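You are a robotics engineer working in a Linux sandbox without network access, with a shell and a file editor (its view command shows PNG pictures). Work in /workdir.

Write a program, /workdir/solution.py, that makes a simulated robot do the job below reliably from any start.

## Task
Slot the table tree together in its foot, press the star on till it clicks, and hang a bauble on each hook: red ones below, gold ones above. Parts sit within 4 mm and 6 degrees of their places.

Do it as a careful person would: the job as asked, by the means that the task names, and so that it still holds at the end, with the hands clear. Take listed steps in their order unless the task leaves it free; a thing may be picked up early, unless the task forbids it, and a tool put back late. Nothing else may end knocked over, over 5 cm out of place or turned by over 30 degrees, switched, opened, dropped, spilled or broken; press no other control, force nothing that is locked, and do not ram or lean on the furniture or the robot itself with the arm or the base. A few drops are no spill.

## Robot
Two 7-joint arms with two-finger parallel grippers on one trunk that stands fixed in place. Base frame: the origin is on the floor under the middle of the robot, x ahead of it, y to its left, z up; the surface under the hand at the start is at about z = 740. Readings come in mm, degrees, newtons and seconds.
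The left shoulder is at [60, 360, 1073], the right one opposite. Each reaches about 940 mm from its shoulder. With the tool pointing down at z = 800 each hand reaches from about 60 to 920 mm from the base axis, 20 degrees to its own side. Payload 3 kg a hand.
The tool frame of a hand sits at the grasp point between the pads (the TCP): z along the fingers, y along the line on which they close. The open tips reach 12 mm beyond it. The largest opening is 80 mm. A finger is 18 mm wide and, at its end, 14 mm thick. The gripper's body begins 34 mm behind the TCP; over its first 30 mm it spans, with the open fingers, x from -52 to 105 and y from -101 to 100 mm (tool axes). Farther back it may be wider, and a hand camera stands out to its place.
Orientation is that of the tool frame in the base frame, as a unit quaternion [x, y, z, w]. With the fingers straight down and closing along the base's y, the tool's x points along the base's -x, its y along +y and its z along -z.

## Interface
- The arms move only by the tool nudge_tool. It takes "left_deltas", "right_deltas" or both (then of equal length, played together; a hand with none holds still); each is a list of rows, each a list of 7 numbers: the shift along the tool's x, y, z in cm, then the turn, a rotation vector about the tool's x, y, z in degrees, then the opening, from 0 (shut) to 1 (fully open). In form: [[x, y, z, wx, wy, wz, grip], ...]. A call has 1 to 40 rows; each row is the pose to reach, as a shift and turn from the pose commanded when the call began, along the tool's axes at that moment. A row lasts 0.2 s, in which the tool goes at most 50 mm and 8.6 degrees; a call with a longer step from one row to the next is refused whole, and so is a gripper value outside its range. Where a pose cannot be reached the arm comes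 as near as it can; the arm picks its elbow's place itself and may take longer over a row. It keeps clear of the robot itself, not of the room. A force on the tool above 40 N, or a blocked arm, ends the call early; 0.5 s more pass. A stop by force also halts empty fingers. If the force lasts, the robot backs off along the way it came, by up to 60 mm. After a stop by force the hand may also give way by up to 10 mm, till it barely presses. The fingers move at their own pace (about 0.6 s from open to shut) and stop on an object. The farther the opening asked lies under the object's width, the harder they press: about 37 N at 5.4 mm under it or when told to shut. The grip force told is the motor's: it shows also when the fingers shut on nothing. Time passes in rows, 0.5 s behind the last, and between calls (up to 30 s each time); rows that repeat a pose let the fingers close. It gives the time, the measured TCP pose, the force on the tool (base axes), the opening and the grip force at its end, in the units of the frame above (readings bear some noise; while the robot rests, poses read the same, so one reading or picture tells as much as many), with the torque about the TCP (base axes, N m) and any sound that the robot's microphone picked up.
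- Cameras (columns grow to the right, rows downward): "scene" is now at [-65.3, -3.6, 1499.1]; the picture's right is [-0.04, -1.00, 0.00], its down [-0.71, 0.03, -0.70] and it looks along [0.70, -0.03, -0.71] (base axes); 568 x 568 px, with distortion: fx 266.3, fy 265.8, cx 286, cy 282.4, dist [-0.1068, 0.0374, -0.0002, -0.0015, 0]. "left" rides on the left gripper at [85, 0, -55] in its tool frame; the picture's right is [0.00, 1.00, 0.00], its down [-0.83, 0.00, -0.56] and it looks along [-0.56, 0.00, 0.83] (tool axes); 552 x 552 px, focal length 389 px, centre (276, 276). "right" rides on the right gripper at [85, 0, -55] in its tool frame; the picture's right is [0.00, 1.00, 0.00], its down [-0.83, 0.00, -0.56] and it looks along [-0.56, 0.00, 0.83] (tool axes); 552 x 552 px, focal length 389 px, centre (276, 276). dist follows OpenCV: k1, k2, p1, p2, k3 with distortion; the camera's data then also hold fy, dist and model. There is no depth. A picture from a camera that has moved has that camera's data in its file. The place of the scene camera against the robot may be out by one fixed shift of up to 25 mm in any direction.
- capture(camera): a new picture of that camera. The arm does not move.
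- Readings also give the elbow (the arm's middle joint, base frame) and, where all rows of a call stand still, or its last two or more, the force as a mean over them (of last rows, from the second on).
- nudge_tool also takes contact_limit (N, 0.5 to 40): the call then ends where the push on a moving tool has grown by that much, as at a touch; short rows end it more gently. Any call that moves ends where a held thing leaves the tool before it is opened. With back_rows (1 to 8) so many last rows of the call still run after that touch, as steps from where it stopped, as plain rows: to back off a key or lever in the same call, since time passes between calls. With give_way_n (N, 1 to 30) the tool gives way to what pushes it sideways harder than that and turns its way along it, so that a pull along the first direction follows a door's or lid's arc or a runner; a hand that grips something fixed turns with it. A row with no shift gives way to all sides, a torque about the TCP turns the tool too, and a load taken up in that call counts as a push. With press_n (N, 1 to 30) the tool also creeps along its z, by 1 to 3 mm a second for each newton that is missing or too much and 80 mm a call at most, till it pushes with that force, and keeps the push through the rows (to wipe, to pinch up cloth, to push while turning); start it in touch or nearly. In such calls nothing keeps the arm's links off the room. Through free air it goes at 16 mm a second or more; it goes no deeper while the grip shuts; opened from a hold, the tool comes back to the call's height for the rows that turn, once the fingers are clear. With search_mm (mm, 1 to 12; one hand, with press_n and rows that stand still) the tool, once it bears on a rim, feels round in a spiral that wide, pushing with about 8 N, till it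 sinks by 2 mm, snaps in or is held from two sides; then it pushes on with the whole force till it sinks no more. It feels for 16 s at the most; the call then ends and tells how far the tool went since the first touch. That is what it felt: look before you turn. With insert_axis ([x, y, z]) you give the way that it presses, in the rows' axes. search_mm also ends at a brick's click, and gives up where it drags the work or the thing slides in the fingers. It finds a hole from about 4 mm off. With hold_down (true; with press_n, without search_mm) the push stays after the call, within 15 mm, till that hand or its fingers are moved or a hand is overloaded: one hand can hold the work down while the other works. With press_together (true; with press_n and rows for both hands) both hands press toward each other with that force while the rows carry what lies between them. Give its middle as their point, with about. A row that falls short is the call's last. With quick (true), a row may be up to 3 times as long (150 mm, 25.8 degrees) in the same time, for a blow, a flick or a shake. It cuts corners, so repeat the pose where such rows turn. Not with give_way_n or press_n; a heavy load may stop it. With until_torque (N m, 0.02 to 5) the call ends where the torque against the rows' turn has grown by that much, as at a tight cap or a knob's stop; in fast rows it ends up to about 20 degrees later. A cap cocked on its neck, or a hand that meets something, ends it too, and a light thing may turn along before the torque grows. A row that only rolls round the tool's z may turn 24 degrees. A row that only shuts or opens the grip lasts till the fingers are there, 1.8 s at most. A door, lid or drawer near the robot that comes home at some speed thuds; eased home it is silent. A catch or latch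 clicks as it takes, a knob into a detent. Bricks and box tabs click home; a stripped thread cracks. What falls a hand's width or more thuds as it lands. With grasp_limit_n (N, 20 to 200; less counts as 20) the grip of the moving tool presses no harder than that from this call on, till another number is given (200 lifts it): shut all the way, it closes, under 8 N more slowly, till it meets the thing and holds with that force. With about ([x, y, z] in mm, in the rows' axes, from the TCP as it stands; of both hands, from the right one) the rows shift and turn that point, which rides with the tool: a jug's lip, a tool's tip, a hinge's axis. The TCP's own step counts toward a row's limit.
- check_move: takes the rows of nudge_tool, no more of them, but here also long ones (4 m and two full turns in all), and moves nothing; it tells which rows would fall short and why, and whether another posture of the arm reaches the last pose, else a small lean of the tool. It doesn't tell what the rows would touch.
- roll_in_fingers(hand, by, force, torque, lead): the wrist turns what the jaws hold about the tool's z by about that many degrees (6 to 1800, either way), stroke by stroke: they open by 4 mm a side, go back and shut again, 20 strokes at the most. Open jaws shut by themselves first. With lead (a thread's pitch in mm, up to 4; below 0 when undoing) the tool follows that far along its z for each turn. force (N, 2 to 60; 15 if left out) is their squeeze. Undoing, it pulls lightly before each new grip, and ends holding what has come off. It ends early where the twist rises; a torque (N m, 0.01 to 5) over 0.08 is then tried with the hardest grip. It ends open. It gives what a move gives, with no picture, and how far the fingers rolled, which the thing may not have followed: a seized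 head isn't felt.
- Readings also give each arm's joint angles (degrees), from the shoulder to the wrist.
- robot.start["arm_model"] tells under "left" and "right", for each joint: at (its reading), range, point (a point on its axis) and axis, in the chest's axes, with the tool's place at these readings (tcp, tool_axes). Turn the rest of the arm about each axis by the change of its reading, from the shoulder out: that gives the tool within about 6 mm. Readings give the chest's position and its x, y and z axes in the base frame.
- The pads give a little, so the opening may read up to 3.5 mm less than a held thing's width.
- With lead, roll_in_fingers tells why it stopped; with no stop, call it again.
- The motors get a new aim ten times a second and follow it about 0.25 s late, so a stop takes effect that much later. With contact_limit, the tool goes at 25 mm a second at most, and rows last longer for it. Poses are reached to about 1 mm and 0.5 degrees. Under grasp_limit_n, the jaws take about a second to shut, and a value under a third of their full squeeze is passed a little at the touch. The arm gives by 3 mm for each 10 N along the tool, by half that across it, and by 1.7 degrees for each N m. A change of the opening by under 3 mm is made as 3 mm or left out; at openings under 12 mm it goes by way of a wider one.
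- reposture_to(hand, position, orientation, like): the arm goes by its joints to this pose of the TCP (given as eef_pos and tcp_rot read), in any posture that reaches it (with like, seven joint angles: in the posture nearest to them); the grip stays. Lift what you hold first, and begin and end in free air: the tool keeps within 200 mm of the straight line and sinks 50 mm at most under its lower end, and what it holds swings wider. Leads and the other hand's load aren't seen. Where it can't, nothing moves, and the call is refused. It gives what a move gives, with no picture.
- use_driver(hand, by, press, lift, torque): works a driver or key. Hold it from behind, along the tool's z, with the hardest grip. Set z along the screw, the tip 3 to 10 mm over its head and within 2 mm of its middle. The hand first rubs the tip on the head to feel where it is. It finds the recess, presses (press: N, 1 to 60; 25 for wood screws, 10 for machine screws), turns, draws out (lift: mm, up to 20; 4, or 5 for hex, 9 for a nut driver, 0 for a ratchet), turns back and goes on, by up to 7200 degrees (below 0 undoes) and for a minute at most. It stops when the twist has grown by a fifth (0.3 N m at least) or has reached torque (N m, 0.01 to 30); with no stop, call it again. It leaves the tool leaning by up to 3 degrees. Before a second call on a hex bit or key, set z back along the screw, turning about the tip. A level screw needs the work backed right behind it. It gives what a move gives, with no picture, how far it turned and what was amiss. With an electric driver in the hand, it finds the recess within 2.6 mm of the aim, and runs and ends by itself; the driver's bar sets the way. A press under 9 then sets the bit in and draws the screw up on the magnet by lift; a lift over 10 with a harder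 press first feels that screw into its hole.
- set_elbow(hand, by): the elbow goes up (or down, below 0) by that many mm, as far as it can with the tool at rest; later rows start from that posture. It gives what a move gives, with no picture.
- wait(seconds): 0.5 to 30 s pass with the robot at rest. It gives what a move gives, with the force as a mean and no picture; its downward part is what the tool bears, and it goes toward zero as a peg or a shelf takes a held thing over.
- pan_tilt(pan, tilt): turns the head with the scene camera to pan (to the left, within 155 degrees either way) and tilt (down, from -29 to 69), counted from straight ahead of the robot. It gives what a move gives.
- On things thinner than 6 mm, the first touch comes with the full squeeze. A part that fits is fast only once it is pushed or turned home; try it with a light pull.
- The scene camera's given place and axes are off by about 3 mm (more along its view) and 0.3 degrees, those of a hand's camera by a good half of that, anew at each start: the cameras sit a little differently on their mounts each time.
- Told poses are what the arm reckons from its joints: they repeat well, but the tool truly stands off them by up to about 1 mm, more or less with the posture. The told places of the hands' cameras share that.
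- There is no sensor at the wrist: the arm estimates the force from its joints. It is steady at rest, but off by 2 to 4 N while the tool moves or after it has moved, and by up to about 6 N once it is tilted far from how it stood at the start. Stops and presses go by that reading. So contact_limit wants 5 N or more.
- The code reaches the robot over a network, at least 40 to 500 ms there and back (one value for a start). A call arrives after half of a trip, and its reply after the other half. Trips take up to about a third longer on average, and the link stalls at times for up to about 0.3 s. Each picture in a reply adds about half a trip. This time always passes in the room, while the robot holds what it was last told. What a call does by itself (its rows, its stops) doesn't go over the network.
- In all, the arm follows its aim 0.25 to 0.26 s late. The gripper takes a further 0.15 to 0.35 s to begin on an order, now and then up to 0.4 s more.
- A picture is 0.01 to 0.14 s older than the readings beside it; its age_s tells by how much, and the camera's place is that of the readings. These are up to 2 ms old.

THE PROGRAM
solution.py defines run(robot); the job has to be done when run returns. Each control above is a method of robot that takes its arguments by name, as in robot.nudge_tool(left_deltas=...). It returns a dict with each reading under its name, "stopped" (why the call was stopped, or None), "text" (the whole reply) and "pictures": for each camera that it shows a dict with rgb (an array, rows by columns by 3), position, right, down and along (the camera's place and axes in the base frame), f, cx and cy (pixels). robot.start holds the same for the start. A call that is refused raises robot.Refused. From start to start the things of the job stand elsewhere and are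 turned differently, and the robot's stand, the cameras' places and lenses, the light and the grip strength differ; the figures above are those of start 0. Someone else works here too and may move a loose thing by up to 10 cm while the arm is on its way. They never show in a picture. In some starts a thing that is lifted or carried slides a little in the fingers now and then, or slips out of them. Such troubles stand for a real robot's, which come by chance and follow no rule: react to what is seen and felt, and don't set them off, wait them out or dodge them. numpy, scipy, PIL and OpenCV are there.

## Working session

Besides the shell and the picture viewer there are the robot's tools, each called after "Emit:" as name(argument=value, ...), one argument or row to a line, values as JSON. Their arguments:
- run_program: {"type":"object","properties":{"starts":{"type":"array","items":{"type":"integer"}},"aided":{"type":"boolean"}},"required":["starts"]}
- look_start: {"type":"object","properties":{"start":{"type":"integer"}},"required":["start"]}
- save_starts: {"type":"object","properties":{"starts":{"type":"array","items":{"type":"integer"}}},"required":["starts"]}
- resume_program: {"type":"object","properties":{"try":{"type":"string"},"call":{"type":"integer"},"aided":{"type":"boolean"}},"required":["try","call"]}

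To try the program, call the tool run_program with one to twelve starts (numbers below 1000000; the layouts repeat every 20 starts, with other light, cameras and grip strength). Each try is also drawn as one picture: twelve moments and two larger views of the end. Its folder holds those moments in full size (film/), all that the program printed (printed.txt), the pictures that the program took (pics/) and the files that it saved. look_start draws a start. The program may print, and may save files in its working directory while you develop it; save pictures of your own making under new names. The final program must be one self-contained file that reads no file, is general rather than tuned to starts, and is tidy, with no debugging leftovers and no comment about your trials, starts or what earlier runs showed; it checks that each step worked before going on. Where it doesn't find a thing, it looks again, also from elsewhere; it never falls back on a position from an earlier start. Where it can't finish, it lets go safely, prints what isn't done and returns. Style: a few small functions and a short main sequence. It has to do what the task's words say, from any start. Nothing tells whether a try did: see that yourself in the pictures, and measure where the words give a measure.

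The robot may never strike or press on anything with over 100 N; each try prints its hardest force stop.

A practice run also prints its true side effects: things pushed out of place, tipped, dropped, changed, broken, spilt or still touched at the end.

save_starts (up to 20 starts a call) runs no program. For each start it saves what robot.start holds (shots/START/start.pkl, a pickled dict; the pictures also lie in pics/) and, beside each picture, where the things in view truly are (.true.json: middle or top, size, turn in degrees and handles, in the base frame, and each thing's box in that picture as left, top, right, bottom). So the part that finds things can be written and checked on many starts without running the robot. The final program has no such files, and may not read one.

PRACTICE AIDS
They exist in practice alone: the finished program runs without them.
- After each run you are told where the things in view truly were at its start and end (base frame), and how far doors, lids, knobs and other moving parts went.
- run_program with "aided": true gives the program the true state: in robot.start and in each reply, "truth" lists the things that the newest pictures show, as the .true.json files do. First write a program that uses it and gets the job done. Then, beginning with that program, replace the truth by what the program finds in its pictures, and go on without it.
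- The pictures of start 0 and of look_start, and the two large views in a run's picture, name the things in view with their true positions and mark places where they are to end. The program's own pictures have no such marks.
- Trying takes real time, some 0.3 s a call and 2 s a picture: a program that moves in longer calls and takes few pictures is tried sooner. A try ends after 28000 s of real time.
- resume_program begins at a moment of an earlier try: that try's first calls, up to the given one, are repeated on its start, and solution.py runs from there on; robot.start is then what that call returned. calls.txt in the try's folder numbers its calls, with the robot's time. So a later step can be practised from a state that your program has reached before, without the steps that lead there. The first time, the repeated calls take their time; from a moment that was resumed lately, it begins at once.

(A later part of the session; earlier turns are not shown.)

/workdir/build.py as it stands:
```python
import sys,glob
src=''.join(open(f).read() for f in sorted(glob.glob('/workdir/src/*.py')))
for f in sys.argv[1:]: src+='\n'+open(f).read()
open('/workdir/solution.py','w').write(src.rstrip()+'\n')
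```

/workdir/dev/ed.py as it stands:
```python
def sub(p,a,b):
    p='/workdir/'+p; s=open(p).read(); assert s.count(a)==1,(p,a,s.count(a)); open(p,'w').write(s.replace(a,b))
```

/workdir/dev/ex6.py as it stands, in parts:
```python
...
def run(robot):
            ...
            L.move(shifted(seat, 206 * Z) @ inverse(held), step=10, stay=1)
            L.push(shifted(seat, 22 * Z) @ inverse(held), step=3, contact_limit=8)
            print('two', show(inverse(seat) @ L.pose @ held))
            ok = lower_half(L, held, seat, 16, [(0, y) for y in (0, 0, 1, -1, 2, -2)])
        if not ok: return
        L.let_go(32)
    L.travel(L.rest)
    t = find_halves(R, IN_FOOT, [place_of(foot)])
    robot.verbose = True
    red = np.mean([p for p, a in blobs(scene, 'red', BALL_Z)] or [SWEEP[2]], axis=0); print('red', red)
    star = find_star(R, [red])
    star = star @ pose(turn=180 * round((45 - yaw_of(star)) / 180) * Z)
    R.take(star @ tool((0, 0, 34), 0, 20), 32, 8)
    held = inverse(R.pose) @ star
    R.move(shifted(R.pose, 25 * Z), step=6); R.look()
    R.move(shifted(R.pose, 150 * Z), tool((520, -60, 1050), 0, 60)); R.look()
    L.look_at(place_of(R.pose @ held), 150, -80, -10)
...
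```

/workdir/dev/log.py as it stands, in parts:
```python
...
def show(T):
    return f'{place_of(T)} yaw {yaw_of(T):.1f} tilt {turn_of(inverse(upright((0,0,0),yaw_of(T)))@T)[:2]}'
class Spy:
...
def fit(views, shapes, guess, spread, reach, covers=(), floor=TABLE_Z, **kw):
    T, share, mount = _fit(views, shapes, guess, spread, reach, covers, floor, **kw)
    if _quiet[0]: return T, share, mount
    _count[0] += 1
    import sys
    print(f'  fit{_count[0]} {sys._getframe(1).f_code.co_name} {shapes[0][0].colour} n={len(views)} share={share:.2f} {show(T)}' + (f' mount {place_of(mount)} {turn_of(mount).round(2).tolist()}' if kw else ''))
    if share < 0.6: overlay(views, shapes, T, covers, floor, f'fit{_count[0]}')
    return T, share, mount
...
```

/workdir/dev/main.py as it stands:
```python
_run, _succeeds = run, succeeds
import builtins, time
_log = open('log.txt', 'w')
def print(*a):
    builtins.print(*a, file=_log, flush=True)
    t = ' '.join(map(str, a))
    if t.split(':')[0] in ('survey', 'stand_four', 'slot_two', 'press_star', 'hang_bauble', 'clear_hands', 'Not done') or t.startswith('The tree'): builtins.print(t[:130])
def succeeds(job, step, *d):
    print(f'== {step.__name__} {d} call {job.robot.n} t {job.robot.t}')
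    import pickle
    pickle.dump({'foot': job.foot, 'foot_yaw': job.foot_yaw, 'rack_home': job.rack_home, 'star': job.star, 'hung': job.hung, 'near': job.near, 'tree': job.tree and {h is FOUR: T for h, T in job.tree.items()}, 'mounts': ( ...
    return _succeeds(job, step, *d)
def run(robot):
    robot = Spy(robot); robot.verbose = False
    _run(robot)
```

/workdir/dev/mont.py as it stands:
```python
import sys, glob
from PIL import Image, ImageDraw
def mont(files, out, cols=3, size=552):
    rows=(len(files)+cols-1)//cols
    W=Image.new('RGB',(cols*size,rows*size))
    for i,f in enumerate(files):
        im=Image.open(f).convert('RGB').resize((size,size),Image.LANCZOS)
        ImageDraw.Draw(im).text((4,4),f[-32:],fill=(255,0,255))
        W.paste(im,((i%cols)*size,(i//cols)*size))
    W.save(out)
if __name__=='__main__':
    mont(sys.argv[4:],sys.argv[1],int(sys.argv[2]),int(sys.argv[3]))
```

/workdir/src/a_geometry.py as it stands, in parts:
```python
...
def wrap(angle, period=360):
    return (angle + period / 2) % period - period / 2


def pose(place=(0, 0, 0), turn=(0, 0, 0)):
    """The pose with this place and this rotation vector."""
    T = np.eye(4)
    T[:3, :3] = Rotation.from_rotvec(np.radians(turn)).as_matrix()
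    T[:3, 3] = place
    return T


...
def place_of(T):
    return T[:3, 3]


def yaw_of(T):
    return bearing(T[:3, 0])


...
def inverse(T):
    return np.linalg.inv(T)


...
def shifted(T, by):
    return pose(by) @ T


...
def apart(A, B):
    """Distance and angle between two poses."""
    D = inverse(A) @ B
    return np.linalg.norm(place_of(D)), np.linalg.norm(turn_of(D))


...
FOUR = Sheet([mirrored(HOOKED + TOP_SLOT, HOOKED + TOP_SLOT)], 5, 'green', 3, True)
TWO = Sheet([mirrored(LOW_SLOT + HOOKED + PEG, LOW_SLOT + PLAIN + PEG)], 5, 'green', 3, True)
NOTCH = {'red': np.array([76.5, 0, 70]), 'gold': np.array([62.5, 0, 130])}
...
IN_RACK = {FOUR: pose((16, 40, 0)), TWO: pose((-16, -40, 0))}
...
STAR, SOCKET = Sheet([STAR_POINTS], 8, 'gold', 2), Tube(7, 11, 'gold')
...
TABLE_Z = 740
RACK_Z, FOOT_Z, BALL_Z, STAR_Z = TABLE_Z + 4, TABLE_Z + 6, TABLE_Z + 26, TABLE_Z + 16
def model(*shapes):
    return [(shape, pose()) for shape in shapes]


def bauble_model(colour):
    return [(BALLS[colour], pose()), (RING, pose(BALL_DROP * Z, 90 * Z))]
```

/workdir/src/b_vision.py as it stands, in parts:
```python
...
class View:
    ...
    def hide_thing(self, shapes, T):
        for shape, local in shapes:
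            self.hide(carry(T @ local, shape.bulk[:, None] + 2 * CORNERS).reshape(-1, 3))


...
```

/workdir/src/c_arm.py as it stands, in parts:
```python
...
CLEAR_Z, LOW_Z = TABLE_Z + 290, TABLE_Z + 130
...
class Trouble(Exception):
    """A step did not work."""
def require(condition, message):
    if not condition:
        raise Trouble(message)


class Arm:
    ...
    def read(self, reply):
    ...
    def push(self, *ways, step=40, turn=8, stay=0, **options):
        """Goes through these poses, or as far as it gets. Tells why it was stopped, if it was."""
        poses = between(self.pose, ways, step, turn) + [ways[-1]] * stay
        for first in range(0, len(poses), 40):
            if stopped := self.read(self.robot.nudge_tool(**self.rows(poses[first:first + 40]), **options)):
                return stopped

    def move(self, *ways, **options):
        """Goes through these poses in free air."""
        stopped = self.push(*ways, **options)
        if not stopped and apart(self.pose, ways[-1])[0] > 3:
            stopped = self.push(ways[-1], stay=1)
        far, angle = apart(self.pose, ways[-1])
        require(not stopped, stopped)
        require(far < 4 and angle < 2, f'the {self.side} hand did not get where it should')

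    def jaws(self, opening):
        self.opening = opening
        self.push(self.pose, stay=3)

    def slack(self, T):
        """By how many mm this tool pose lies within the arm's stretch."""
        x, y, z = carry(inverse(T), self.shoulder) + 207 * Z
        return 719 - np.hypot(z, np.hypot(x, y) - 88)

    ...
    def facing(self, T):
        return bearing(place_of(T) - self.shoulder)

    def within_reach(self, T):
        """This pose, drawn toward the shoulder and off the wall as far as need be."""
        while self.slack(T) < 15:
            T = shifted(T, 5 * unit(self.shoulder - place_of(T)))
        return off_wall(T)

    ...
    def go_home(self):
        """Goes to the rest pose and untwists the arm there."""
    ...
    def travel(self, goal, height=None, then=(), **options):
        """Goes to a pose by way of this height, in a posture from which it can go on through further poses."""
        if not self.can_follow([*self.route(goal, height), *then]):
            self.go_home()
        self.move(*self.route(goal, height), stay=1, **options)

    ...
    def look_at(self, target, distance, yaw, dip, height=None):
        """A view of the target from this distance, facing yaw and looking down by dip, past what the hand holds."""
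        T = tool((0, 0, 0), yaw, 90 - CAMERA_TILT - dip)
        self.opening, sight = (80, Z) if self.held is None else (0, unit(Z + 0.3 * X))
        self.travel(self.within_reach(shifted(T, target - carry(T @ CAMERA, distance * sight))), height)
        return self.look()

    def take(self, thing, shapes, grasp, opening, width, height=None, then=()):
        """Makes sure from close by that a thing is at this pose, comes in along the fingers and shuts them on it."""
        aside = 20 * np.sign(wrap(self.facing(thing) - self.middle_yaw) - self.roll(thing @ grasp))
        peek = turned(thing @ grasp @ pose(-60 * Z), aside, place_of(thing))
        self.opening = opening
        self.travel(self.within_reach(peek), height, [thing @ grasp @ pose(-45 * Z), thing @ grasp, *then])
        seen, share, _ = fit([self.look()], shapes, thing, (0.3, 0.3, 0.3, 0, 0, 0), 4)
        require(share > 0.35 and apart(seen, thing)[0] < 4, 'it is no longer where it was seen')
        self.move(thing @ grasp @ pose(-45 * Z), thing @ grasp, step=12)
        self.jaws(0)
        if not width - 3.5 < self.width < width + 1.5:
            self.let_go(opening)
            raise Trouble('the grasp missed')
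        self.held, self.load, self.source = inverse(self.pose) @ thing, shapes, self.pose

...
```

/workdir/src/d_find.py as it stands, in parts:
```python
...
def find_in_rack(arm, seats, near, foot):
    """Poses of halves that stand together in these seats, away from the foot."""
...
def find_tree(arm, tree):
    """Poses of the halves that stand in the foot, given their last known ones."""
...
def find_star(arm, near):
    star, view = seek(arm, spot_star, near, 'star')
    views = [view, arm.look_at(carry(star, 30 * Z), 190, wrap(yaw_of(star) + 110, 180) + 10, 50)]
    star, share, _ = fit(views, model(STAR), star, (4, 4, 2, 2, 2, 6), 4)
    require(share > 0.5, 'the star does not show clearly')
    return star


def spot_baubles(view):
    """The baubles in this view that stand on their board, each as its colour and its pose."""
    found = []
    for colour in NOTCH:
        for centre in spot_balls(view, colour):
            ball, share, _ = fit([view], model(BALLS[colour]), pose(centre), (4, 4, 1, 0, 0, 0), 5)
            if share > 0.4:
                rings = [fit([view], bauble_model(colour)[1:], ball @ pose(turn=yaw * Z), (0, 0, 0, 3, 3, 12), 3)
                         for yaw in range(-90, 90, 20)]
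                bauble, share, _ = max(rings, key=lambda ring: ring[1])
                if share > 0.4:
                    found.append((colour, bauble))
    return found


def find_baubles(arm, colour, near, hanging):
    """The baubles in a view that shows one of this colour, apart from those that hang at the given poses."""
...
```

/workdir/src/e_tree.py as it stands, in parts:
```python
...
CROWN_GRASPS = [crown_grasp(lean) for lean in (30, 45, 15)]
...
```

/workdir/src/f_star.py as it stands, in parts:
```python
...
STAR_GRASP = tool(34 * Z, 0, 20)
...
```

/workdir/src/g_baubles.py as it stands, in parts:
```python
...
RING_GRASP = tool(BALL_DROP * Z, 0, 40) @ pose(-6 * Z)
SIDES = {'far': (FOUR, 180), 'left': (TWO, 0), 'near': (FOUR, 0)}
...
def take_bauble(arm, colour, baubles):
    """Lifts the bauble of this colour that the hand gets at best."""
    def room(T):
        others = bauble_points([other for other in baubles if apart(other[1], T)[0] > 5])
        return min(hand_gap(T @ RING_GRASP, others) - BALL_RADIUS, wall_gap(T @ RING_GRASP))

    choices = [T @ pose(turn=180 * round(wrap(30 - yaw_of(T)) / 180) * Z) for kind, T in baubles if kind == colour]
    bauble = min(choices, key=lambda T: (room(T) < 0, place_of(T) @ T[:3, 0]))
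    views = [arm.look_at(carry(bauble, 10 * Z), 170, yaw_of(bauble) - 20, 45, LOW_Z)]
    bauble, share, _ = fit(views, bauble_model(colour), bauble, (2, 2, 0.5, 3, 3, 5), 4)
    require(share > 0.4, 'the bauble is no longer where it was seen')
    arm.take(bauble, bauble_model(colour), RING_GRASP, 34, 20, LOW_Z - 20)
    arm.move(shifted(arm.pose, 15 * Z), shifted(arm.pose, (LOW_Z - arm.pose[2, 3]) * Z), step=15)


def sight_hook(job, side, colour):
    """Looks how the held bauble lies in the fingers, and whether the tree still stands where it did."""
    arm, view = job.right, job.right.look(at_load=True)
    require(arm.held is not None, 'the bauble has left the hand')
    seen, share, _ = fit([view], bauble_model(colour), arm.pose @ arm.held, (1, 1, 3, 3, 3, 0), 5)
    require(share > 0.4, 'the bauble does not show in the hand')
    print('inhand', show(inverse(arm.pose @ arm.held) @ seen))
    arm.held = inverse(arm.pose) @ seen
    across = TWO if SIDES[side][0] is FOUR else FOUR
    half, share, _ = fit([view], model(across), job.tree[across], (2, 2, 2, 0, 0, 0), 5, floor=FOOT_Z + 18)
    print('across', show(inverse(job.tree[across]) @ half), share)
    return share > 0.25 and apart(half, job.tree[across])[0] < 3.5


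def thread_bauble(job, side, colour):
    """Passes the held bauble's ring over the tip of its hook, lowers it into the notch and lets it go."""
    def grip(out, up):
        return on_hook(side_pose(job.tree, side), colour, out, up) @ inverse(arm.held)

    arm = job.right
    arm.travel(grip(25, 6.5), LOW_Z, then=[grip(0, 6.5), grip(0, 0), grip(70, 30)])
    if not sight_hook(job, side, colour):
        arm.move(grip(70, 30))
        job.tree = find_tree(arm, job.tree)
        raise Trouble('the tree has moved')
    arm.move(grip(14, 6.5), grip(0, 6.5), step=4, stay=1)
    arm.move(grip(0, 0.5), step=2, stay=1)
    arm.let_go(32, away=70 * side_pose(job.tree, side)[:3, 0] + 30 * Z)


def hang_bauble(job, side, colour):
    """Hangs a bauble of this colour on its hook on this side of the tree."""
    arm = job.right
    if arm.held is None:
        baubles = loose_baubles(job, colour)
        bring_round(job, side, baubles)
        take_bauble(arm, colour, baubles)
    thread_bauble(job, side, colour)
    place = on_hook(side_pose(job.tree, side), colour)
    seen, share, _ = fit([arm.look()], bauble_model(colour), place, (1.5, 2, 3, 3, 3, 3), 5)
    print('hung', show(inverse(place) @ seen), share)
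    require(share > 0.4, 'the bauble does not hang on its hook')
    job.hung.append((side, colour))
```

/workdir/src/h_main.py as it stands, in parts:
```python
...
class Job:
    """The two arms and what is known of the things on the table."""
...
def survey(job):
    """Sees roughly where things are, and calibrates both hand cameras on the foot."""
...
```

View /workdir/pics/a.png

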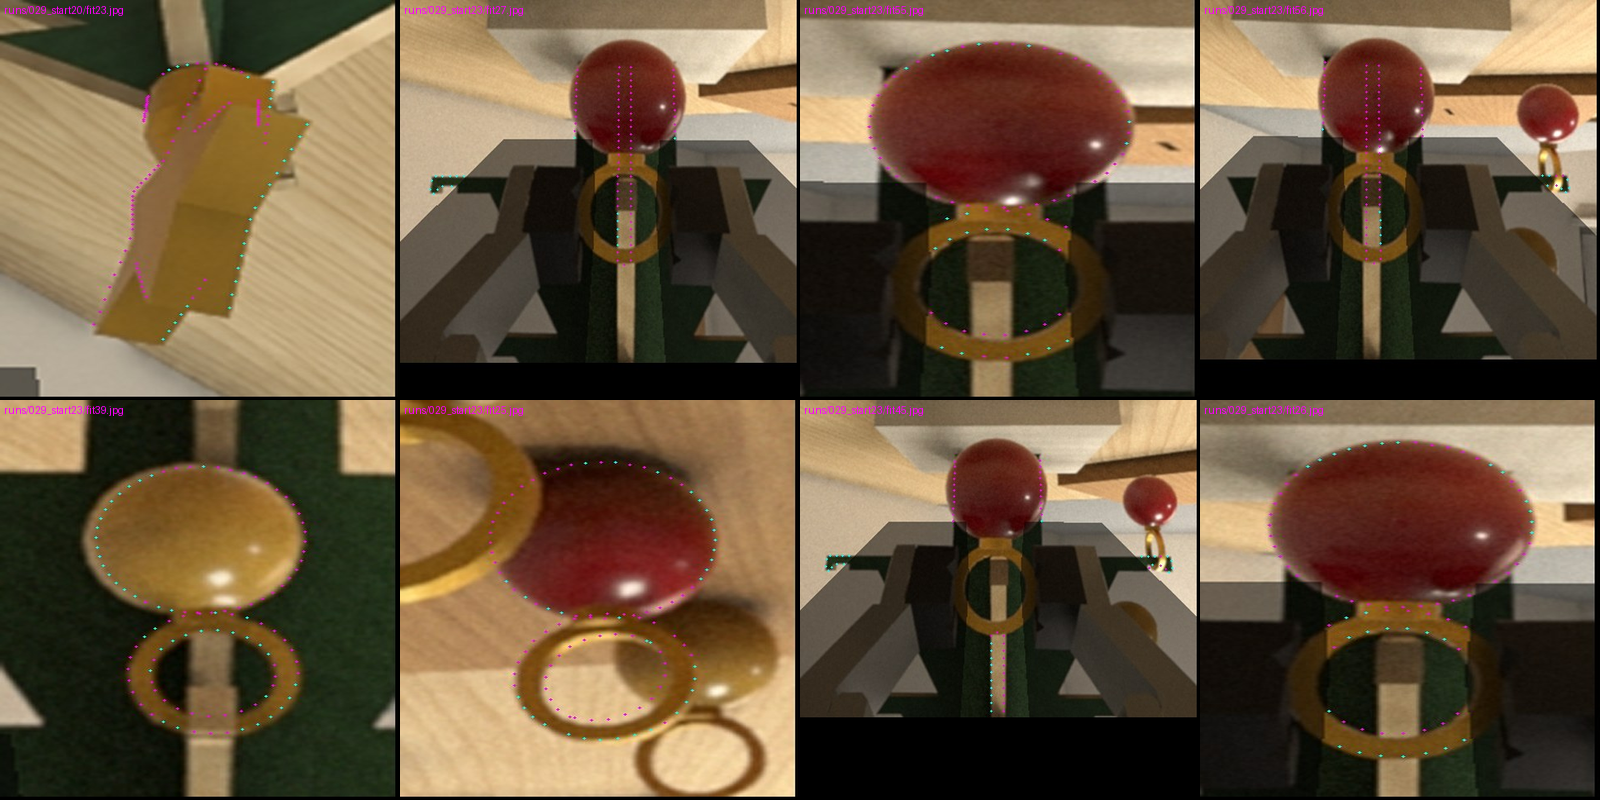

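```bash
cd /workdir && python - <<'E'
exec(open('/workdir/dev/ed.py').read())
sub('src/c_arm.py',"""    def move(self, *ways, **options):
        \"\"\"Goes through these poses in free air.\"\"\"
        stopped = self.push(*ways, **options)
        if not stopped and apart(self.pose, ways[-1])[0] > 3:
            stopped = self.push(ways[-1], stay=1)
        far, angle = apart(self.pose, ways[-1])
        require(not stopped, stopped)
        require(far < 4 and angle < 2, f'the {self.side} hand did not get where it should')
""","""    def move(self, *ways, leeway=4, **options):
        \"\"\"Goes through these poses in free air, to within leeway mm of the last and half as many degrees.\"\"\"
        stopped = self.push(*ways, **options)
        if not stopped and apart(self.pose, ways[-1])[0] > 0.75 * leeway:
            stopped = self.push(ways[-1], stay=1)
        far, angle = apart(self.pose, ways[-1])
        require(not stopped, stopped)
        require(max(far, 2 * angle) < leeway, f'the {self.side} hand fell short by {far:.0f} mm, {angle:.0f} degrees')
""")
sub('src/c_arm.py',"distance * sight))), height)","distance * sight))), height, leeway=40)")
sub('src/c_arm.py',"""        self.travel(self.within_reach(peek), height, [thing @ grasp @ pose(-45 * Z), thing @ grasp, *then])
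""","""        self.travel(self.within_reach(peek), height, [thing @ grasp @ pose(-45 * Z), thing @ grasp, *then], leeway=20)
""")
sub('src/c_arm.py',"require(share > 0.35 and apart","require(share > 0.15 and apart")
sub('src/g_baubles.py',"""    require(share > 0.4, 'the bauble does not show in the hand')
    print('inhand', show(inverse(arm.pose @ arm.held) @ seen))
    arm.held = inverse(arm.pose) @ seen
    across = TWO if SIDES[side][0] is FOUR else FOUR
    half, share, _ = fit([view], model(across), job.tree[across], (2, 2, 2, 0, 0, 0), 5, floor=FOOT_Z + 18)
""","""    require(share > 0.25, 'the bauble does not show in the hand')
    print('inhand', show(inverse(arm.pose @ arm.held) @ seen))
    arm.held = inverse(arm.pose) @ seen
    view.hide_thing(arm.load, seen)
    along, across = (FOUR, TWO) if SIDES[side][0] is FOUR else (TWO, FOUR)
    half, share, _ = fit([view], model(across), job.tree[across], (2, 2, 2, 0, 0, 0), 5,
                         [(along, job.tree[along])], FOOT_Z + 18)
""")
sub('src/g_baubles.py',"return share > 0.25 and","return share > 0.3 and")
sub('src/g_baubles.py',"""    arm.travel(grip(25, 6.5), LOW_Z, then=[grip(0, 6.5), grip(0, 0), grip(70, 30)])
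    if not sight_hook(job, side, colour):
        arm.move(grip(70, 30))
        job.tree = find_tree(arm, job.tree)
        raise Trouble('the tree has moved')
    arm.move(grip(14, 6.5), grip(0, 6.5), step=4, stay=1)
""","""    arm.travel(grip(45, 15), LOW_Z, then=[grip(0, 6.5), grip(0, 0), grip(70, 30)])
    require(sight_hook(job, side, colour), 'the tree has moved')
    arm.move(grip(18, 6.5), step=10)
    arm.move(grip(0, 6.5), step=4, stay=1)
""")
sub('src/g_baubles.py',"""    arm = job.right
    if arm.held is None:
        baubles = loose""","""    arm = job.right
    job.tree = find_tree(arm, job.tree)
    if arm.held is None:
        baubles = loose""")
sub('src/g_baubles.py',"""bauble, (2, 2, 0.5, 3, 3, 5), 4)
    require(share > 0.4,""","""bauble, (2, 2, 0.5, 0, 0, 5), 4)
    require(share > 0.3,""")
sub('src/g_baubles.py',"require(share > 0.4, 'the bauble does not hang","require(share > 0.25, 'the bauble does not hang")
sub('dev/main.py',"robot.verbose = False","robot.verbose = True")
E
cat > dev/lg.sh <<'E'
#!/bin/bash
# compact log: lg.sh run_folder from_pattern
sed -n "/${2:-==}/,\$p" /workdir/runs/$1/log.txt | grep -v "sight_peg\|spot_baub\|GRIP\|capture" | awk '!/^  #[0-9]+ t=/ || /stopped|heard|limit/' | cut -c1-${3:-170}
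E
chmod +x dev/lg.sh; python build.py dev/log.py dev/main.py
```

```text
(no output)
```

Emit:
run_program(
  starts=[24,25],
)

```text
start 24: the program ran to its end; ended at 512 s after 368 calls; force stops 0; side effects: none; picture: runs/030_start24/film.png
truly, at the start (base frame, mm): tree foot middle [722.0, 8.0, 750.0], turned -146.0 degrees; four-hook tree half middle [858.0, 118.0, 844.0], turned -167.0 degrees; two-hook tree half middle [861.0, 201.0, 850.0], turned -167.0 degrees; hanging bauble middle [605.0, -95.0, 776.0], turned -154.0 degrees; hanging bauble middle [577.0, -175.0, 776.0], turned -154.0 degrees; hanging bauble middle [551.0, -121.0, 776.0], turned -154.0 degrees; hanging bauble middle [631.0, -149.0, 776.0], turned -154.0 degrees; hanging bauble middle [497.0, -147.0, 776.0], turned -154.0 degrees; hanging bauble middle [523.0, -201.0, 776.0], turned -154.0 degrees; tree star middle [604.0, -229.0, 785.0], turned 116.0 degrees; bauble board middle [577.0, -175.0, 751.0], turned -154.0 degrees
truly, at the end (base frame, mm): tree foot middle [721.0, 10.0, 750.0], turned -151.0 degrees; four-hook tree half middle [720.0, 9.0, 846.0], turned -150.0 degrees; two-hook tree half middle [716.0, 19.0, 852.0], turned 119.0 degrees; hanging bauble middle [606.0, -95.0, 776.0], turned -155.0 degrees; hanging bauble middle [684.0, 75.0, 795.0], turned 119.0 degrees; hanging bauble middle [690.0, 65.0, 855.0], turned 119.0 degrees; hanging bauble middle [631.0, -149.0, 776.0], turned -154.0 degrees; hanging bauble middle [788.0, 48.0, 795.0], turned 31.0 degrees; hanging bauble middle [774.0, 40.0, 855.0], turned 30.0 degrees; tree star middle [721.0, 9.0, 975.0], turned 75.0 degrees; bauble board middle [577.0, -175.0, 751.0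], turned -154.0 degrees
hang_bauble: the tree has moved
hang_bauble: the tree has moved
hang_bauble: the tree has moved
hang_bauble: the tree has moved
Not done: hang a red bauble on the near side, hang a gold bauble on the near side.

start 25: the program ran to its end; ended at 478 s after 353 calls; force stops 0; side effects: none; picture: runs/030_start25/film.png
truly, at the start (base frame, mm): tree foot middle [700.0, 18.0, 750.0], turned -148.0 degrees; four-hook tree half middle [871.0, 138.0, 844.0], turned -164.0 degrees; two-hook tree half middle [869.0, 220.0, 850.0], turned -164.0 degrees; hanging bauble middle [501.0, -26.0, 776.0], turned -150.0 degrees; hanging bauble middle [479.0, -108.0, 776.0], turned -150.0 degrees; hanging bauble middle [449.0, -56.0, 776.0], turned -150.0 degrees; hanging bauble middle [531.0, -79.0, 776.0], turned -150.0 degrees; hanging bauble middle [397.0, -86.0, 776.0], turned -150.0 degrees; hanging bauble middle [426.0, -138.0, 776.0], turned -150.0 degrees; tree star middle [508.0, -160.0, 785.0], turned 120.0 degrees; bauble board middle [479.0, -108.0, 751.0], turned -150.0 degrees; tree board middle [875.0, 180.0, 748.0], turned -164.0 degrees
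truly, at the end (base frame, mm): tree foot middle [697.0, 15.0, 750.0], turned -134.0 degrees; four-hook tree half middle [697.0, 15.0, 846.0], turned -134.0 degrees; two-hook tree half middle [689.0, 22.0, 852.0], turned 135.0 degrees; hanging bauble middle [646.0, -39.0, 795.0], turned -135.0 degrees; hanging bauble middle [642.0, 69.0, 795.0], turned 141.0 degrees; hanging bauble middle [653.0, 58.0, 855.0], turned 133.0 degrees; hanging bauble middle [654.0, -29.0, 855.0], turned -138.0 degrees; hanging bauble middle [750.0, 70.0, 795.0], turned 47.0 degrees; hanging bauble middle [740.0, 60.0, 855.0], turned 47.0 degrees; tree star middle [697.0, 14.0, 975.0], turned 93.0 degrees; bauble board middle [479.0, -109.0, 751.0], turned -150.0 degrees
The tree is done.
```

```bash
cd /workdir; dev/lg.sh 030_start24 "== hang_bauble ('left', 'gold" | head -34; grep -h "across\|hung\|share=0.[0-3]" runs/030_start25/log.txt | cut -c1-120; grep -c reposture runs/030*/log.txt; python dev/mont.py pics/a.png 3 530 $(ls runs/030_start24/fit*.jpg | sort -V | tail -1) $(ls runs/030_start25/pics/*right.png | tail -1) $(ls runs/030_start25/film/* | tail -1)
```

```text
== hang_bauble ('left', 'gold') call 253 t 364.0
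  fit_halves 0.78 four [720.2   7.9 745. ] yaw -65.9 tilt [-0.  -0.1] two [719.6   8.2 744.9] yaw -156.0 tilt [-0.  -0.2]
  fit45 take_bauble gold n=1 share=0.86 [ 550.5 -120.9  766. ] yaw 26.7 tilt [ 1.2 -0.6]
  fit46 take gold n=1 share=0.86 [ 550.5 -121.1  765.9] yaw 26.7 tilt [ 1.2 -0.6]
  fit47 sight_hook gold n=1 share=0.65 [622.9 -35.4 859.3] yaw 23.5 tilt [-0.2  0. ]
inhand [ 0.9  0.1 -0.5] yaw 0.0 tilt [-0.4 -0.4]
  fit48 sight_hook green n=1 share=0.97 [721.6   7.9 744.9] yaw -65.9 tilt [-0.  -0.1]
across [ 0.6  1.3 -0.1] yaw -0.0 tilt [-0. -0.] 0.9710144927536232
  fit49 hang_bauble gold n=1 share=0.60 [664.1 -17.5 844.3] yaw 23.7 tilt [-0.1  0.2]
hung [ 1.  -0.9 -0.5] yaw -0.3 tilt [-0.1 -0. ] 0.5961538461538461
== hang_bauble ('near', 'red') call 280 t 397.4
  fit_halves 0.72 four [720.5   7.8 745.1] yaw -66.1 tilt [ 0.  -0.1] two [719.7   8.  744.9] yaw -156.0 tilt [-0.  -0.2]
  fit50 take gold n=1 share=0.43 [720.6   8.3 944.9] yaw 69.1 tilt [0. 0.]
  fit_halves 0.84 four [718.5   9.  745.1] yaw -149.8 tilt [-0.  -0.3] two [719.    8.4 745. ] yaw 117.9 tilt [0.1 0.1]
  fit51 take_bauble red n=1 share=0.75 [604.2 -94.6 766. ] yaw 24.4 tilt [ 2.3 -1.4]
  fit52 take red n=1 share=0.76 [604.4 -95.  765.5] yaw 24.4 tilt [ 2.3 -1.4]
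  fit53 sight_hook red n=1 share=0.54 [613.1 -50.3 799.7] yaw 30.0 tilt [ 3.5 -0.5]
inhand [ 0.1  1.7 -0.8] yaw -0.0 tilt [ 3.6 -0.9]
  fit54 sight_hook green n=1 share=0.24 [719.5   8.  744.6] yaw 117.9 tilt [0.1 0.1]
across [-0.6 -0.3 -0.4] yaw -0.0 tilt [-0. -0.] 0.24
hang_bauble: the tree has moved
  fit_halves 0.87 four [718.6   8.5 744.5] yaw -150.1 tilt [-0.  -0.4] two [719.2   8.4 745.5] yaw 118.5 tilt [-0.2  0.1]
  fit55 sight_hook red n=1 share=0.54 [614.  -52.6 800.2] yaw 30.1 tilt [-0.4 -0.2]
inhand [-0.3  0.1  0.3] yaw 0.0 tilt [-0.4 -0.8]
  fit56 sight_hook green n=1 share=0.20 [719.9   7.8 744.9] yaw 118.5 tilt [-0.2  0.1]
across [-0.9 -0.4 -0.6] yaw -0.0 tilt [0. 0.] 0.2
hang_bauble: the tree has moved
  fit_halves 0.87 four [718.8   9.  744.7] yaw -150.0 tilt [-0.  -0.3] two [719.1   8.7 746.2] yaw 118.4 tilt [-0.2  0. ]
  fit57 sight_hook red n=1 share=0.51 [613.3 -51.7 799.8] yaw 29.7 tilt [ 1.2 -0.9]
inhand [-0.3  0.4 -0.1] yaw -0.0 tilt [ 1.3 -1.5]
  fit58 sight_hook green n=1 share=0.16 [720.1   7.8 745.1] yaw 118.4 tilt [-0.2  0. ]
across [-1.2 -0.5 -1.1] yaw -0.0 tilt [ 0. -0.] 0.16
hang_bauble: the tree has moved
  fit_halves 0.86 four [718.9   8.6 745.5] yaw -150.2 tilt [ 0.  -0.1] two [718.9   8.4 746.2] yaw 118.4 tilt [-0.3  0. ]
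across [-0.7  0.3 -0.1] yaw 0.0 tilt [-0. -0.] 0.52
hung [ 0.9  1.  -0.4] yaw -0.1 tilt [ 0.8 -0.2] 0.6634615384615384
across [-0.6 -0.3 -0.4] yaw 0.0 tilt [ 0. -0.] 0.984
hung [ 0.6  0.4 -0.5] yaw 0.0 tilt [0.4 0.8] 0.6826923076923077
  fit37 sight_hook red n=1 share=0.33 [613.  -73.1 800.8] yaw 45.7 tilt [0.2 0.4]
across [-0.4  0.2 -0.1] yaw -0.0 tilt [-0. -0.] 0.8846153846153846
hung [ 0.6 -0.1 -0.7] yaw 0.5 tilt [0.2 0.7] 0.6923076923076923
across [-0.8 -0.6 -0.1] yaw 0.0 tilt [-0.  0.] 0.948051948051948
hung [ 0.9 -0.  -0.9] yaw -0.0 tilt [0.3 0.4] 0.6923076923076923
  fit48 sight_hook red n=1 share=0.38 [611.8 -72.2 800.9] yaw 45.8 tilt [ 0.3 -1.4]
across [0.6 0.2 0.2] yaw 0.0 tilt [ 0. -0.] 0.4
hung [ 1.2  0.5 -0.2] yaw -0.1 tilt [0.9 0.3] 0.6634615384615384
across [ 0.3 -0.2 -0.1] yaw 0.0 tilt [0. 0.] 0.9523809523809523
hung [ 1.1  0.4 -0.4] yaw -0.4 tilt [0.7 0.5] 0.6826923076923077
runs/030_start24/log.txt:1
runs/030_start25/log.txt:1
```

View /workdir/pics/a.png

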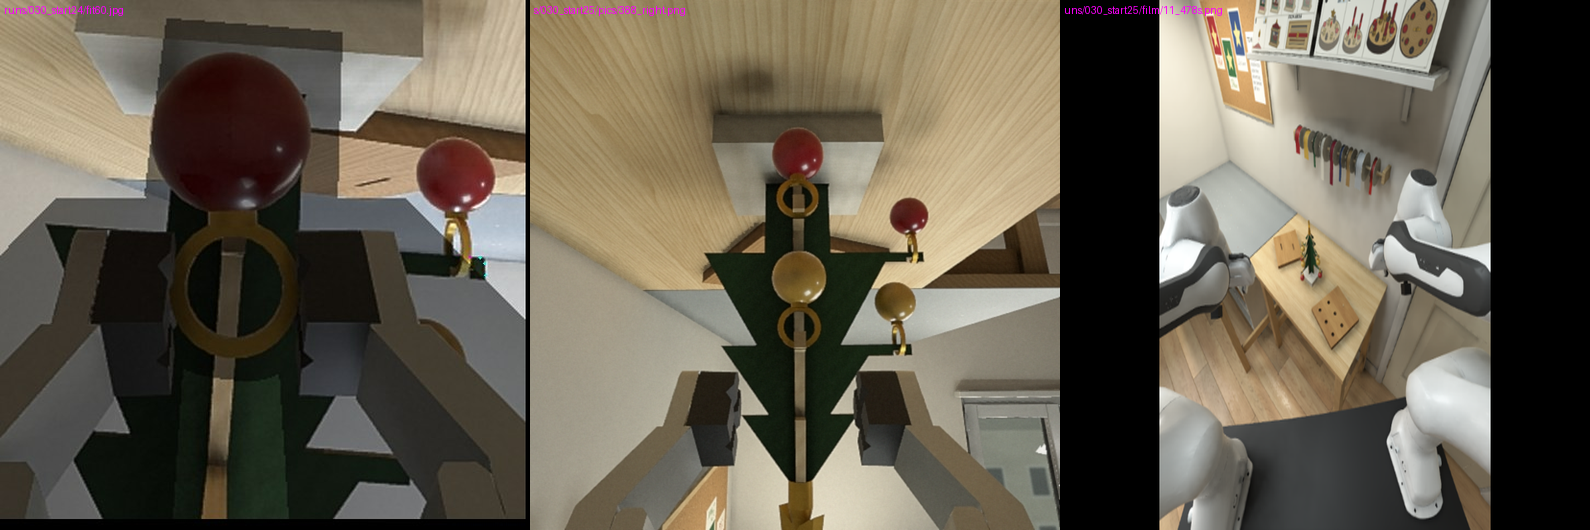

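```bash
cd /workdir && python - <<'E'
exec(open('/workdir/dev/ed.py').read())
sub('src/g_baubles.py',"""    arm.travel(grip(45, 15), LOW_Z, then=[grip(0, 6.5), grip(0, 0), grip(70, 30)])
""","""    out, _, up = NOTCH['gold'] + (55, 0, 15) - NOTCH[colour]
    arm.travel(grip(out, up), LOW_Z, then=[grip(18, 6.5), grip(0, 6.5), grip(0, 0), grip(70, 30)])
""")
sub('src/d_find.py',"(0, 0, 0, 3, 3, 12), 3)","(0, 0, 0, 0, 0, 12), 3)")
E
cat > dev/drops.py <<'E'
def run(robot):
    robot = Spy(robot); robot.verbose = True
    rng = np.random.default_rng(int(abs(robot.start['left_eef_pos'][0] * 100)))
    job = Job(robot); survey(job)
    def drop(arm, by):
        s = rng.uniform(0.15, 0.8)
        arm.move(shifted(arm.pose, 20 * Z), shifted(arm.pose, 20 * Z + s * by), step=25)
        print('DROP', show(arm.pose @ arm.held)); p = place_of(arm.pose @ arm.held) * (1, 1, 0) + TABLE_Z * Z
        arm.jaws(14 if arm.width < 10 else 30); arm.held = None; arm.read(robot.wait(seconds=2))
        return p
    for half in (FOUR, TWO):
        try:
            arm = job.left
            found = find_in_rack(arm, IN_RACK, job.near['rack'], job.foot) if half is FOUR else found
            T = found[half]
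            if half is FOUR: T = T @ pose(turn=180 * round(wrap(225 - yaw_of(T)) / 180) * Z)
            grasp = max(CROWN_GRASPS[:2], key=lambda g: min(arm.slack(T @ g), 20))
            arm.take(T, model(half), grasp, 32, 5)
            p = drop(arm, 135 * Z + 45 * T[:3, 0])
            for turn in (-25, 25): arm.look_at(p, 450, arm.facing(pose(p)) + turn, 58); print('VIEW', robot.n)
        except Trouble as t: print('trouble', t)
    job.left.go_home()
    arm = job.right
    star = find_star(arm, job.near['board']); star = star @ pose(turn=180 * round(wrap(45 - yaw_of(star)) / 180) * Z)
    arm.take(star, model(STAR, SOCKET), STAR_GRASP, 32, 8)
    drop(arm, 100 * Z)
    for colour in ('red', 'gold', 'red'):
        try:
            baubles = find_baubles(arm, colour, job.near['board'], [])
            T = min([T @ pose(turn=180 * round(wrap(30 - yaw_of(T)) / 180) * Z) for k, T in baubles if k == colour], key=lambda T: place_of(T) @ T[:3, 0])
            arm.take(T, bauble_model(colour), RING_GRASP, 34, 20, LOW_Z)
            drop(arm, 100 * Z)
        except Trouble as t: print('trouble', t)
    p = job.near['board'][0]
    for turn in (-25, 25): arm.look_at(p, 350, arm.facing(pose(p)) + turn, 58); print('VIEW', robot.n)
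    arm.go_home(); arm = job.left
    for turn in (-25, 25): arm.look_at(p, 350, arm.facing(pose(p)) + turn, 58); print('VIEW', robot.n)
    import pickle; pickle.dump({'mounts': (job.left.mount, job.right.mount), 'foot': job.foot}, open('state.pkl', 'wb'))
E
python build.py dev/log.py dev/main.py dev/drops.py
```

```text
(no output)
```

Emit:
run_program(
  starts=[0,2,3,9],
  aided=true,
)

```text
start 0: the program crashed; ended at 217 s after 131 calls; force stops 1, the hardest at 43 N; side effects: none; picture: runs/031_start0/film.png
truly, at the start (base frame, mm): tree foot middle [730.0, -47.0, 750.0], turned -164.0 degrees; four-hook tree half middle [837.0, 201.0, 844.0], turned -131.0 degrees; two-hook tree half middle [791.0, 270.0, 850.0], turned -131.0 degrees; hanging bauble middle [489.0, -111.0, 776.0], turned -122.0 degrees; hanging bauble middle [508.0, -194.0, 776.0], turned -122.0 degrees; hanging bauble middle [457.0, -162.0, 776.0], turned -122.0 degrees; hanging bauble middle [540.0, -143.0, 776.0], turned -122.0 degrees; hanging bauble middle [426.0, -213.0, 776.0], turned -122.0 degrees; hanging bauble middle [477.0, -245.0, 776.0], turned -122.0 degrees; tree star middle [559.0, -226.0, 785.0], turned 148.0 degrees; bauble board middle [508.0, -194.0, 751.0], turned -122.0 degrees
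truly, at the end (base frame, mm): tree foot middle [730.0, -47.0, 750.0], turned -164.0 degrees; four-hook tree half middle [868.0, 235.0, 835.0], turned -132.0 degrees; two-hook tree half middle [959.0, 360.0, 752.0], turned -39.0 degrees; hanging bauble middle [489.0, -111.0, 776.0], turned -123.0 degrees; hanging bauble middle [507.0, -198.0, 776.0], turned -122.0 degrees; hanging bauble middle [381.0, -71.0, 750.0], turned -148.0 degrees; hanging bauble middle [540.0, -143.0, 776.0], turned -122.0 degrees; hanging bauble middle [347.0, -73.0, 751.0], turned -17.0 degrees; hanging bauble middle [477.0, -245.0, 776.0], turned -123.0 degrees; tree star middle [526.0, -224.0, 762.0], turned -73.0 degrees; bauble board middle [509.0, -194.0, 751.0], turned -122.0 degrees
Traceback (most recent call last):
  File "solution.py", line 1293, in run
    for turn in (-25, 25): arm.look_at(p, 350, arm.facing(pose(p)) + turn, 58); print('VIEW', robot.n)
                           ~~~~~~~~~~~^^^^^^^^^^^^^^^^^^^^^^^^^^^^^^^^^^^^^^^^
  File "solution.py", line 589, in look_at
    self.travel(self.within_reach(shifted(T, target - carry(T @ CAMERA, distance * sight))), height, leeway=40)
    ~~~~~~~~~~~^^^^^^^^^^^^^^^^^^^^^^^^^^^^^^^^^^^^^^^^^^^^^^^^^^^^^^^^^^^^^^^^^^^^^^^^^^^^^^^^^^^^^^^^^^^^^^^^
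  File "solution.py", line 574, in travel
    self.move(*self.route(goal, height), stay=1, **options)
    ~~~~~~~~~^^^^^^^^^^^^^^^^^^^^^^^^^^^^^^^^^^^^^^^^^^^^^^
  File "solution.py", line 514, in move
    require(not stopped, stopped)
    ~~~~~~~^^^^^^^^^^^^^^^^^^^^^^
  File "solution.py", line 472, in require
    raise Trouble(message)
<run_path>.Trouble: stopped in row 10 (right hand): the force on the tool passed its limit at 43 N (the readings are from after the stop) (hand on the other arm); the commanded pose is now the measured one

start 2: the program ran to its end; ended at 159 s after 121 calls; force stops 0; side effects: none; picture: runs/031_start2/film.png
truly, at the start (base frame, mm): tree foot middle [706.0, 0.0, 750.0], turned -141.0 degrees; four-hook tree half middle [789.0, 175.0, 844.0], turned -149.0 degrees; two-hook tree half middle [766.0, 255.0, 850.0], turned -149.0 degrees; hanging bauble middle [485.0, -49.0, 776.0], turned -129.0 degrees; hanging bauble middle [493.0, -134.0, 776.0], turned -129.0 degrees; hanging bauble middle [447.0, -96.0, 776.0], turned -129.0 degrees; hanging bauble middle [531.0, -87.0, 776.0], turned -129.0 degrees; hanging bauble middle [408.0, -142.0, 776.0], turned -129.0 degrees; hanging bauble middle [455.0, -180.0, 776.0], turned -129.0 degrees; tree star middle [539.0, -172.0, 785.0], turned 141.0 degrees; bauble board middle [493.0, -134.0, 751.0], turned -129.0 degrees; tree board middle [782.0, 218.0, 748.0], turned -149.0 degrees
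truly, at the end (base frame, mm): tree foot middle [706.0, 0.0, 750.0], turned -141.0 degrees; four-hook tree half middle [739.0, 193.0, 835.0], turned -158.0 degrees; two-hook tree half middle [763.0, 259.0, 850.0], turned -149.0 degrees; hanging bauble middle [485.0, -50.0, 776.0], turned -129.0 degrees; hanging bauble middle [566.0, -32.0, 752.0], turned -50.0 degrees; hanging bauble middle [447.0, -96.0, 776.0], turned -129.0 degrees; hanging bauble middle [532.0, -88.0, 776.0], turned -129.0 degrees; hanging bauble middle [462.0, -140.0, 765.0], turned -4.0 degrees; hanging bauble middle [456.0, -189.0, 771.0], turned -148.0 degrees; tree star middle [581.0, -164.0, 762.0], turned -39.0 degrees; bauble board middle [493.0, -134.0, 751.0], turned -129.0 degrees

start 3: the program ran to its end; ended at 198 s after 127 calls; force stops 1, the hardest at 40 N; side effects: tree upper on the floor; picture: runs/031_start3/film.png
truly, at the start (base frame, mm): tree foot middle [754.0, 6.0, 750.0], turned -130.0 degrees; four-hook tree half middle [846.0, 214.0, 844.0], turned -116.0 degrees; two-hook tree half middle [784.0, 268.0, 850.0], turned -116.0 degrees; hanging bauble middle [422.0, -43.0, 776.0], turned -119.0 degrees; hanging bauble middle [445.0, -125.0, 776.0], turned -119.0 degrees; hanging bauble middle [393.0, -95.0, 776.0], turned -119.0 degrees; hanging bauble middle [474.0, -73.0, 776.0], turned -119.0 degrees; hanging bauble middle [363.0, -148.0, 776.0], turned -119.0 degrees; hanging bauble middle [415.0, -177.0, 776.0], turned -119.0 degrees; tree star middle [497.0, -155.0, 785.0], turned 151.0 degrees; tree board middle [818.0, 246.0, 748.0], turned -116.0 degrees; bauble board middle [445.0, -125.0, 751.0], turned -119.0 degrees
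truly, at the end (base frame, mm): tree foot middle [754.0, 6.0, 750.0], turned -130.0 degrees; two-hook tree half middle [568.0, 583.0, 2.0], turned -103.0 degrees; hanging bauble middle [422.0, -43.0, 776.0], turned -119.0 degrees; hanging bauble middle [445.0, -125.0, 776.0], turned -119.0 degrees; hanging bauble middle [393.0, -95.0, 776.0], turned -119.0 degrees; hanging bauble middle [475.0, -73.0, 776.0], turned -119.0 degrees; hanging bauble middle [363.0, -148.0, 776.0], turned -119.0 degrees; hanging bauble middle [418.0, -171.0, 774.0], turned -133.0 degrees; tree star middle [498.0, -155.0, 785.0], turned 151.0 degrees; bauble board middle [445.0, -125.0, 751.0], turned -119.0 degrees

start 9: the program ran to its end; ended at 175 s after 126 calls; force stops 0; side effects: none; picture: runs/031_start9/film.png
truly, at the start (base frame, mm): tree foot middle [733.0, 24.0, 750.0], turned -152.0 degrees; four-hook tree half middle [926.0, 101.0, 844.0], turned -127.0 degrees; two-hook tree half middle [875.0, 167.0, 850.0], turned -127.0 degrees; hanging bauble middle [506.0, -48.0, 776.0], turned -141.0 degrees; hanging bauble middle [497.0, -133.0, 776.0], turned -141.0 degrees; hanging bauble middle [459.0, -86.0, 776.0], turned -141.0 degrees; hanging bauble middle [544.0, -95.0, 776.0], turned -141.0 degrees; hanging bauble middle [412.0, -123.0, 776.0], turned -141.0 degrees; hanging bauble middle [450.0, -170.0, 776.0], turned -141.0 degrees; tree star middle [534.0, -179.0, 785.0], turned 129.0 degrees; bauble board middle [497.0, -133.0, 751.0], turned -141.0 degrees
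truly, at the end (base frame, mm): tree foot middle [733.0, 24.0, 750.0], turned -152.0 degrees; hanging bauble middle [506.0, -48.0, 776.0], turned -141.0 degrees; hanging bauble middle [489.0, -94.0, 766.0], turned -171.0 degrees; hanging bauble middle [512.0, -77.0, 767.0], turned 55.0 degrees; hanging bauble middle [544.0, -95.0, 776.0], turned -141.0 degrees; hanging bauble middle [420.0, -120.0, 772.0], turned -131.0 degrees; hanging bauble middle [450.0, -170.0, 776.0], turned -141.0 degrees; tree star middle [535.0, -180.0, 785.0], turned 128.0 degrees; bauble board middle [497.0, -133.0, 751.0], turned -141.0 degrees
```

```bash
cd /workdir; for s in 0 2 3 9; do grep -h "DROP\|VIEW\|trouble\|stopped" runs/031_start$s/log.txt | cut -c1-130 | tr '\n' ';' | sed 's/tilt [^;]*;/;/g'; echo; done; python - <<'E'
import glob,subprocess,re
fs=[]
for s in (0,2,3,9):
    L=sorted(glob.glob(f'/workdir/runs/031_start{s}/pics/*left.png')); R=sorted(glob.glob(f'/workdir/runs/031_start{s}/pics/*right.png'))
    print(s,[f[-12:-9] for f in L],[f[-13:-10] for f in R][-3:])
    fs+= [L[9], L[-1] if s==0 else L[-3], R[-1], L[-1]]
subprocess.run(['python','dev/mont.py','pics/a.png','4','400']+fs)
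E
```

```text
DROP [824.8 185.8 820.4] yaw -131.3 ;VIEW 51;VIEW 54;DROP [792.5 271.2 788. ] yaw -131.3 ;VIEW 65;VIEW 68;DROP [ 561.4 -226.1  839.3] yaw 58.1 ;DROP [ 426.9 -214.1  815.4] yaw 50.6 ;DROP [ 459.7 -161.3  803.8] yaw 56.6 ;DROP [ 510.1 -194.   830.8] yaw 57.0 ;VIEW 120;VIEW 123;VIEW 129;  #131 t=217.3 l 10  p=[390.0, -129.5, 1021.2] F=[0.8, -0.3, 1.3] w=80.0 q=[47, 9, 8, 115, 2, 55, 25] stops so far: 1, the hardest;
DROP [769.5 162.9 835.7] yaw -148.6 ;VIEW 51;VIEW 54;trouble it is no longer where it was seen;DROP [ 540.6 -171.8  794.7] yaw 49.9 ;DROP [ 408.7 -141.4  851.2] yaw 47.2 ;DROP [ 455.6 -179.4  860.2] yaw 52.9 ;DROP [ 495.4 -133.6  843. ] yaw 49.0 ;VIEW 109;VIEW 112;VIEW 118;VIEW 121;
DROP [843.2 208.5 785.1] yaw -116.3 ;VIEW 51;VIEW 54;DROP [775.7 251.4 852.5] yaw -116.3 ;VIEW 65;VIEW 68;  #81 t=126.5 r 4  p=[498.1, -155.9, 791.8] F=[-1.2, -2.7, 6.9] w=8.0 q=[12, 24, 19, 139, 75, 4, -107] stops so far: 1, the hardes;DROP [ 497.4 -154.4  832.6] yaw 60.7 ;trouble the right hand fell short by 163 mm, 30 degrees;DROP [ 416.8 -176.8  837. ] yaw 61.6 ;trouble the right hand fell short by 165 mm, 31 degrees;VIEW 115;VIEW 118;VIEW 124;VIEW 127;
trouble the left hand fell short by 53 mm, 14 degrees;DROP [867.1 156.  835.1] yaw -127.0 ;VIEW 58;VIEW 61;DROP [ 534.2 -179.6  792.2] yaw 38.3 ;DROP [ 413.1 -122.3  862.4] yaw 30.4 ;DROP [460.4 -84.7 826. ] yaw 42.4 ;DROP [ 498.1 -131.6  806.2] yaw 37.7 ;VIEW 114;VIEW 117;VIEW 123;VIEW 126;
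0 ['000', '026', '029', '033', '036', '040', '044', '047', '051', '062', '065', '069', '079', '083', '155'] ['135', '145', '148']
2 ['000', '025', '028', '032', '035', '039', '042', '046', '049', '060', '063', '067', '140', '143'] ['120', '130', '133']
3 ['000', '027', '030', '034', '037', '041', '045', '048', '052', '063', '066', '070', '080', '084', '150', '153'] ['129', '140', '143']
9 ['000', '025', '028', '032', '035', '039', '042', '046', '052', '058', '068', '072', '146', '149'] ['126', '136', '139']
```

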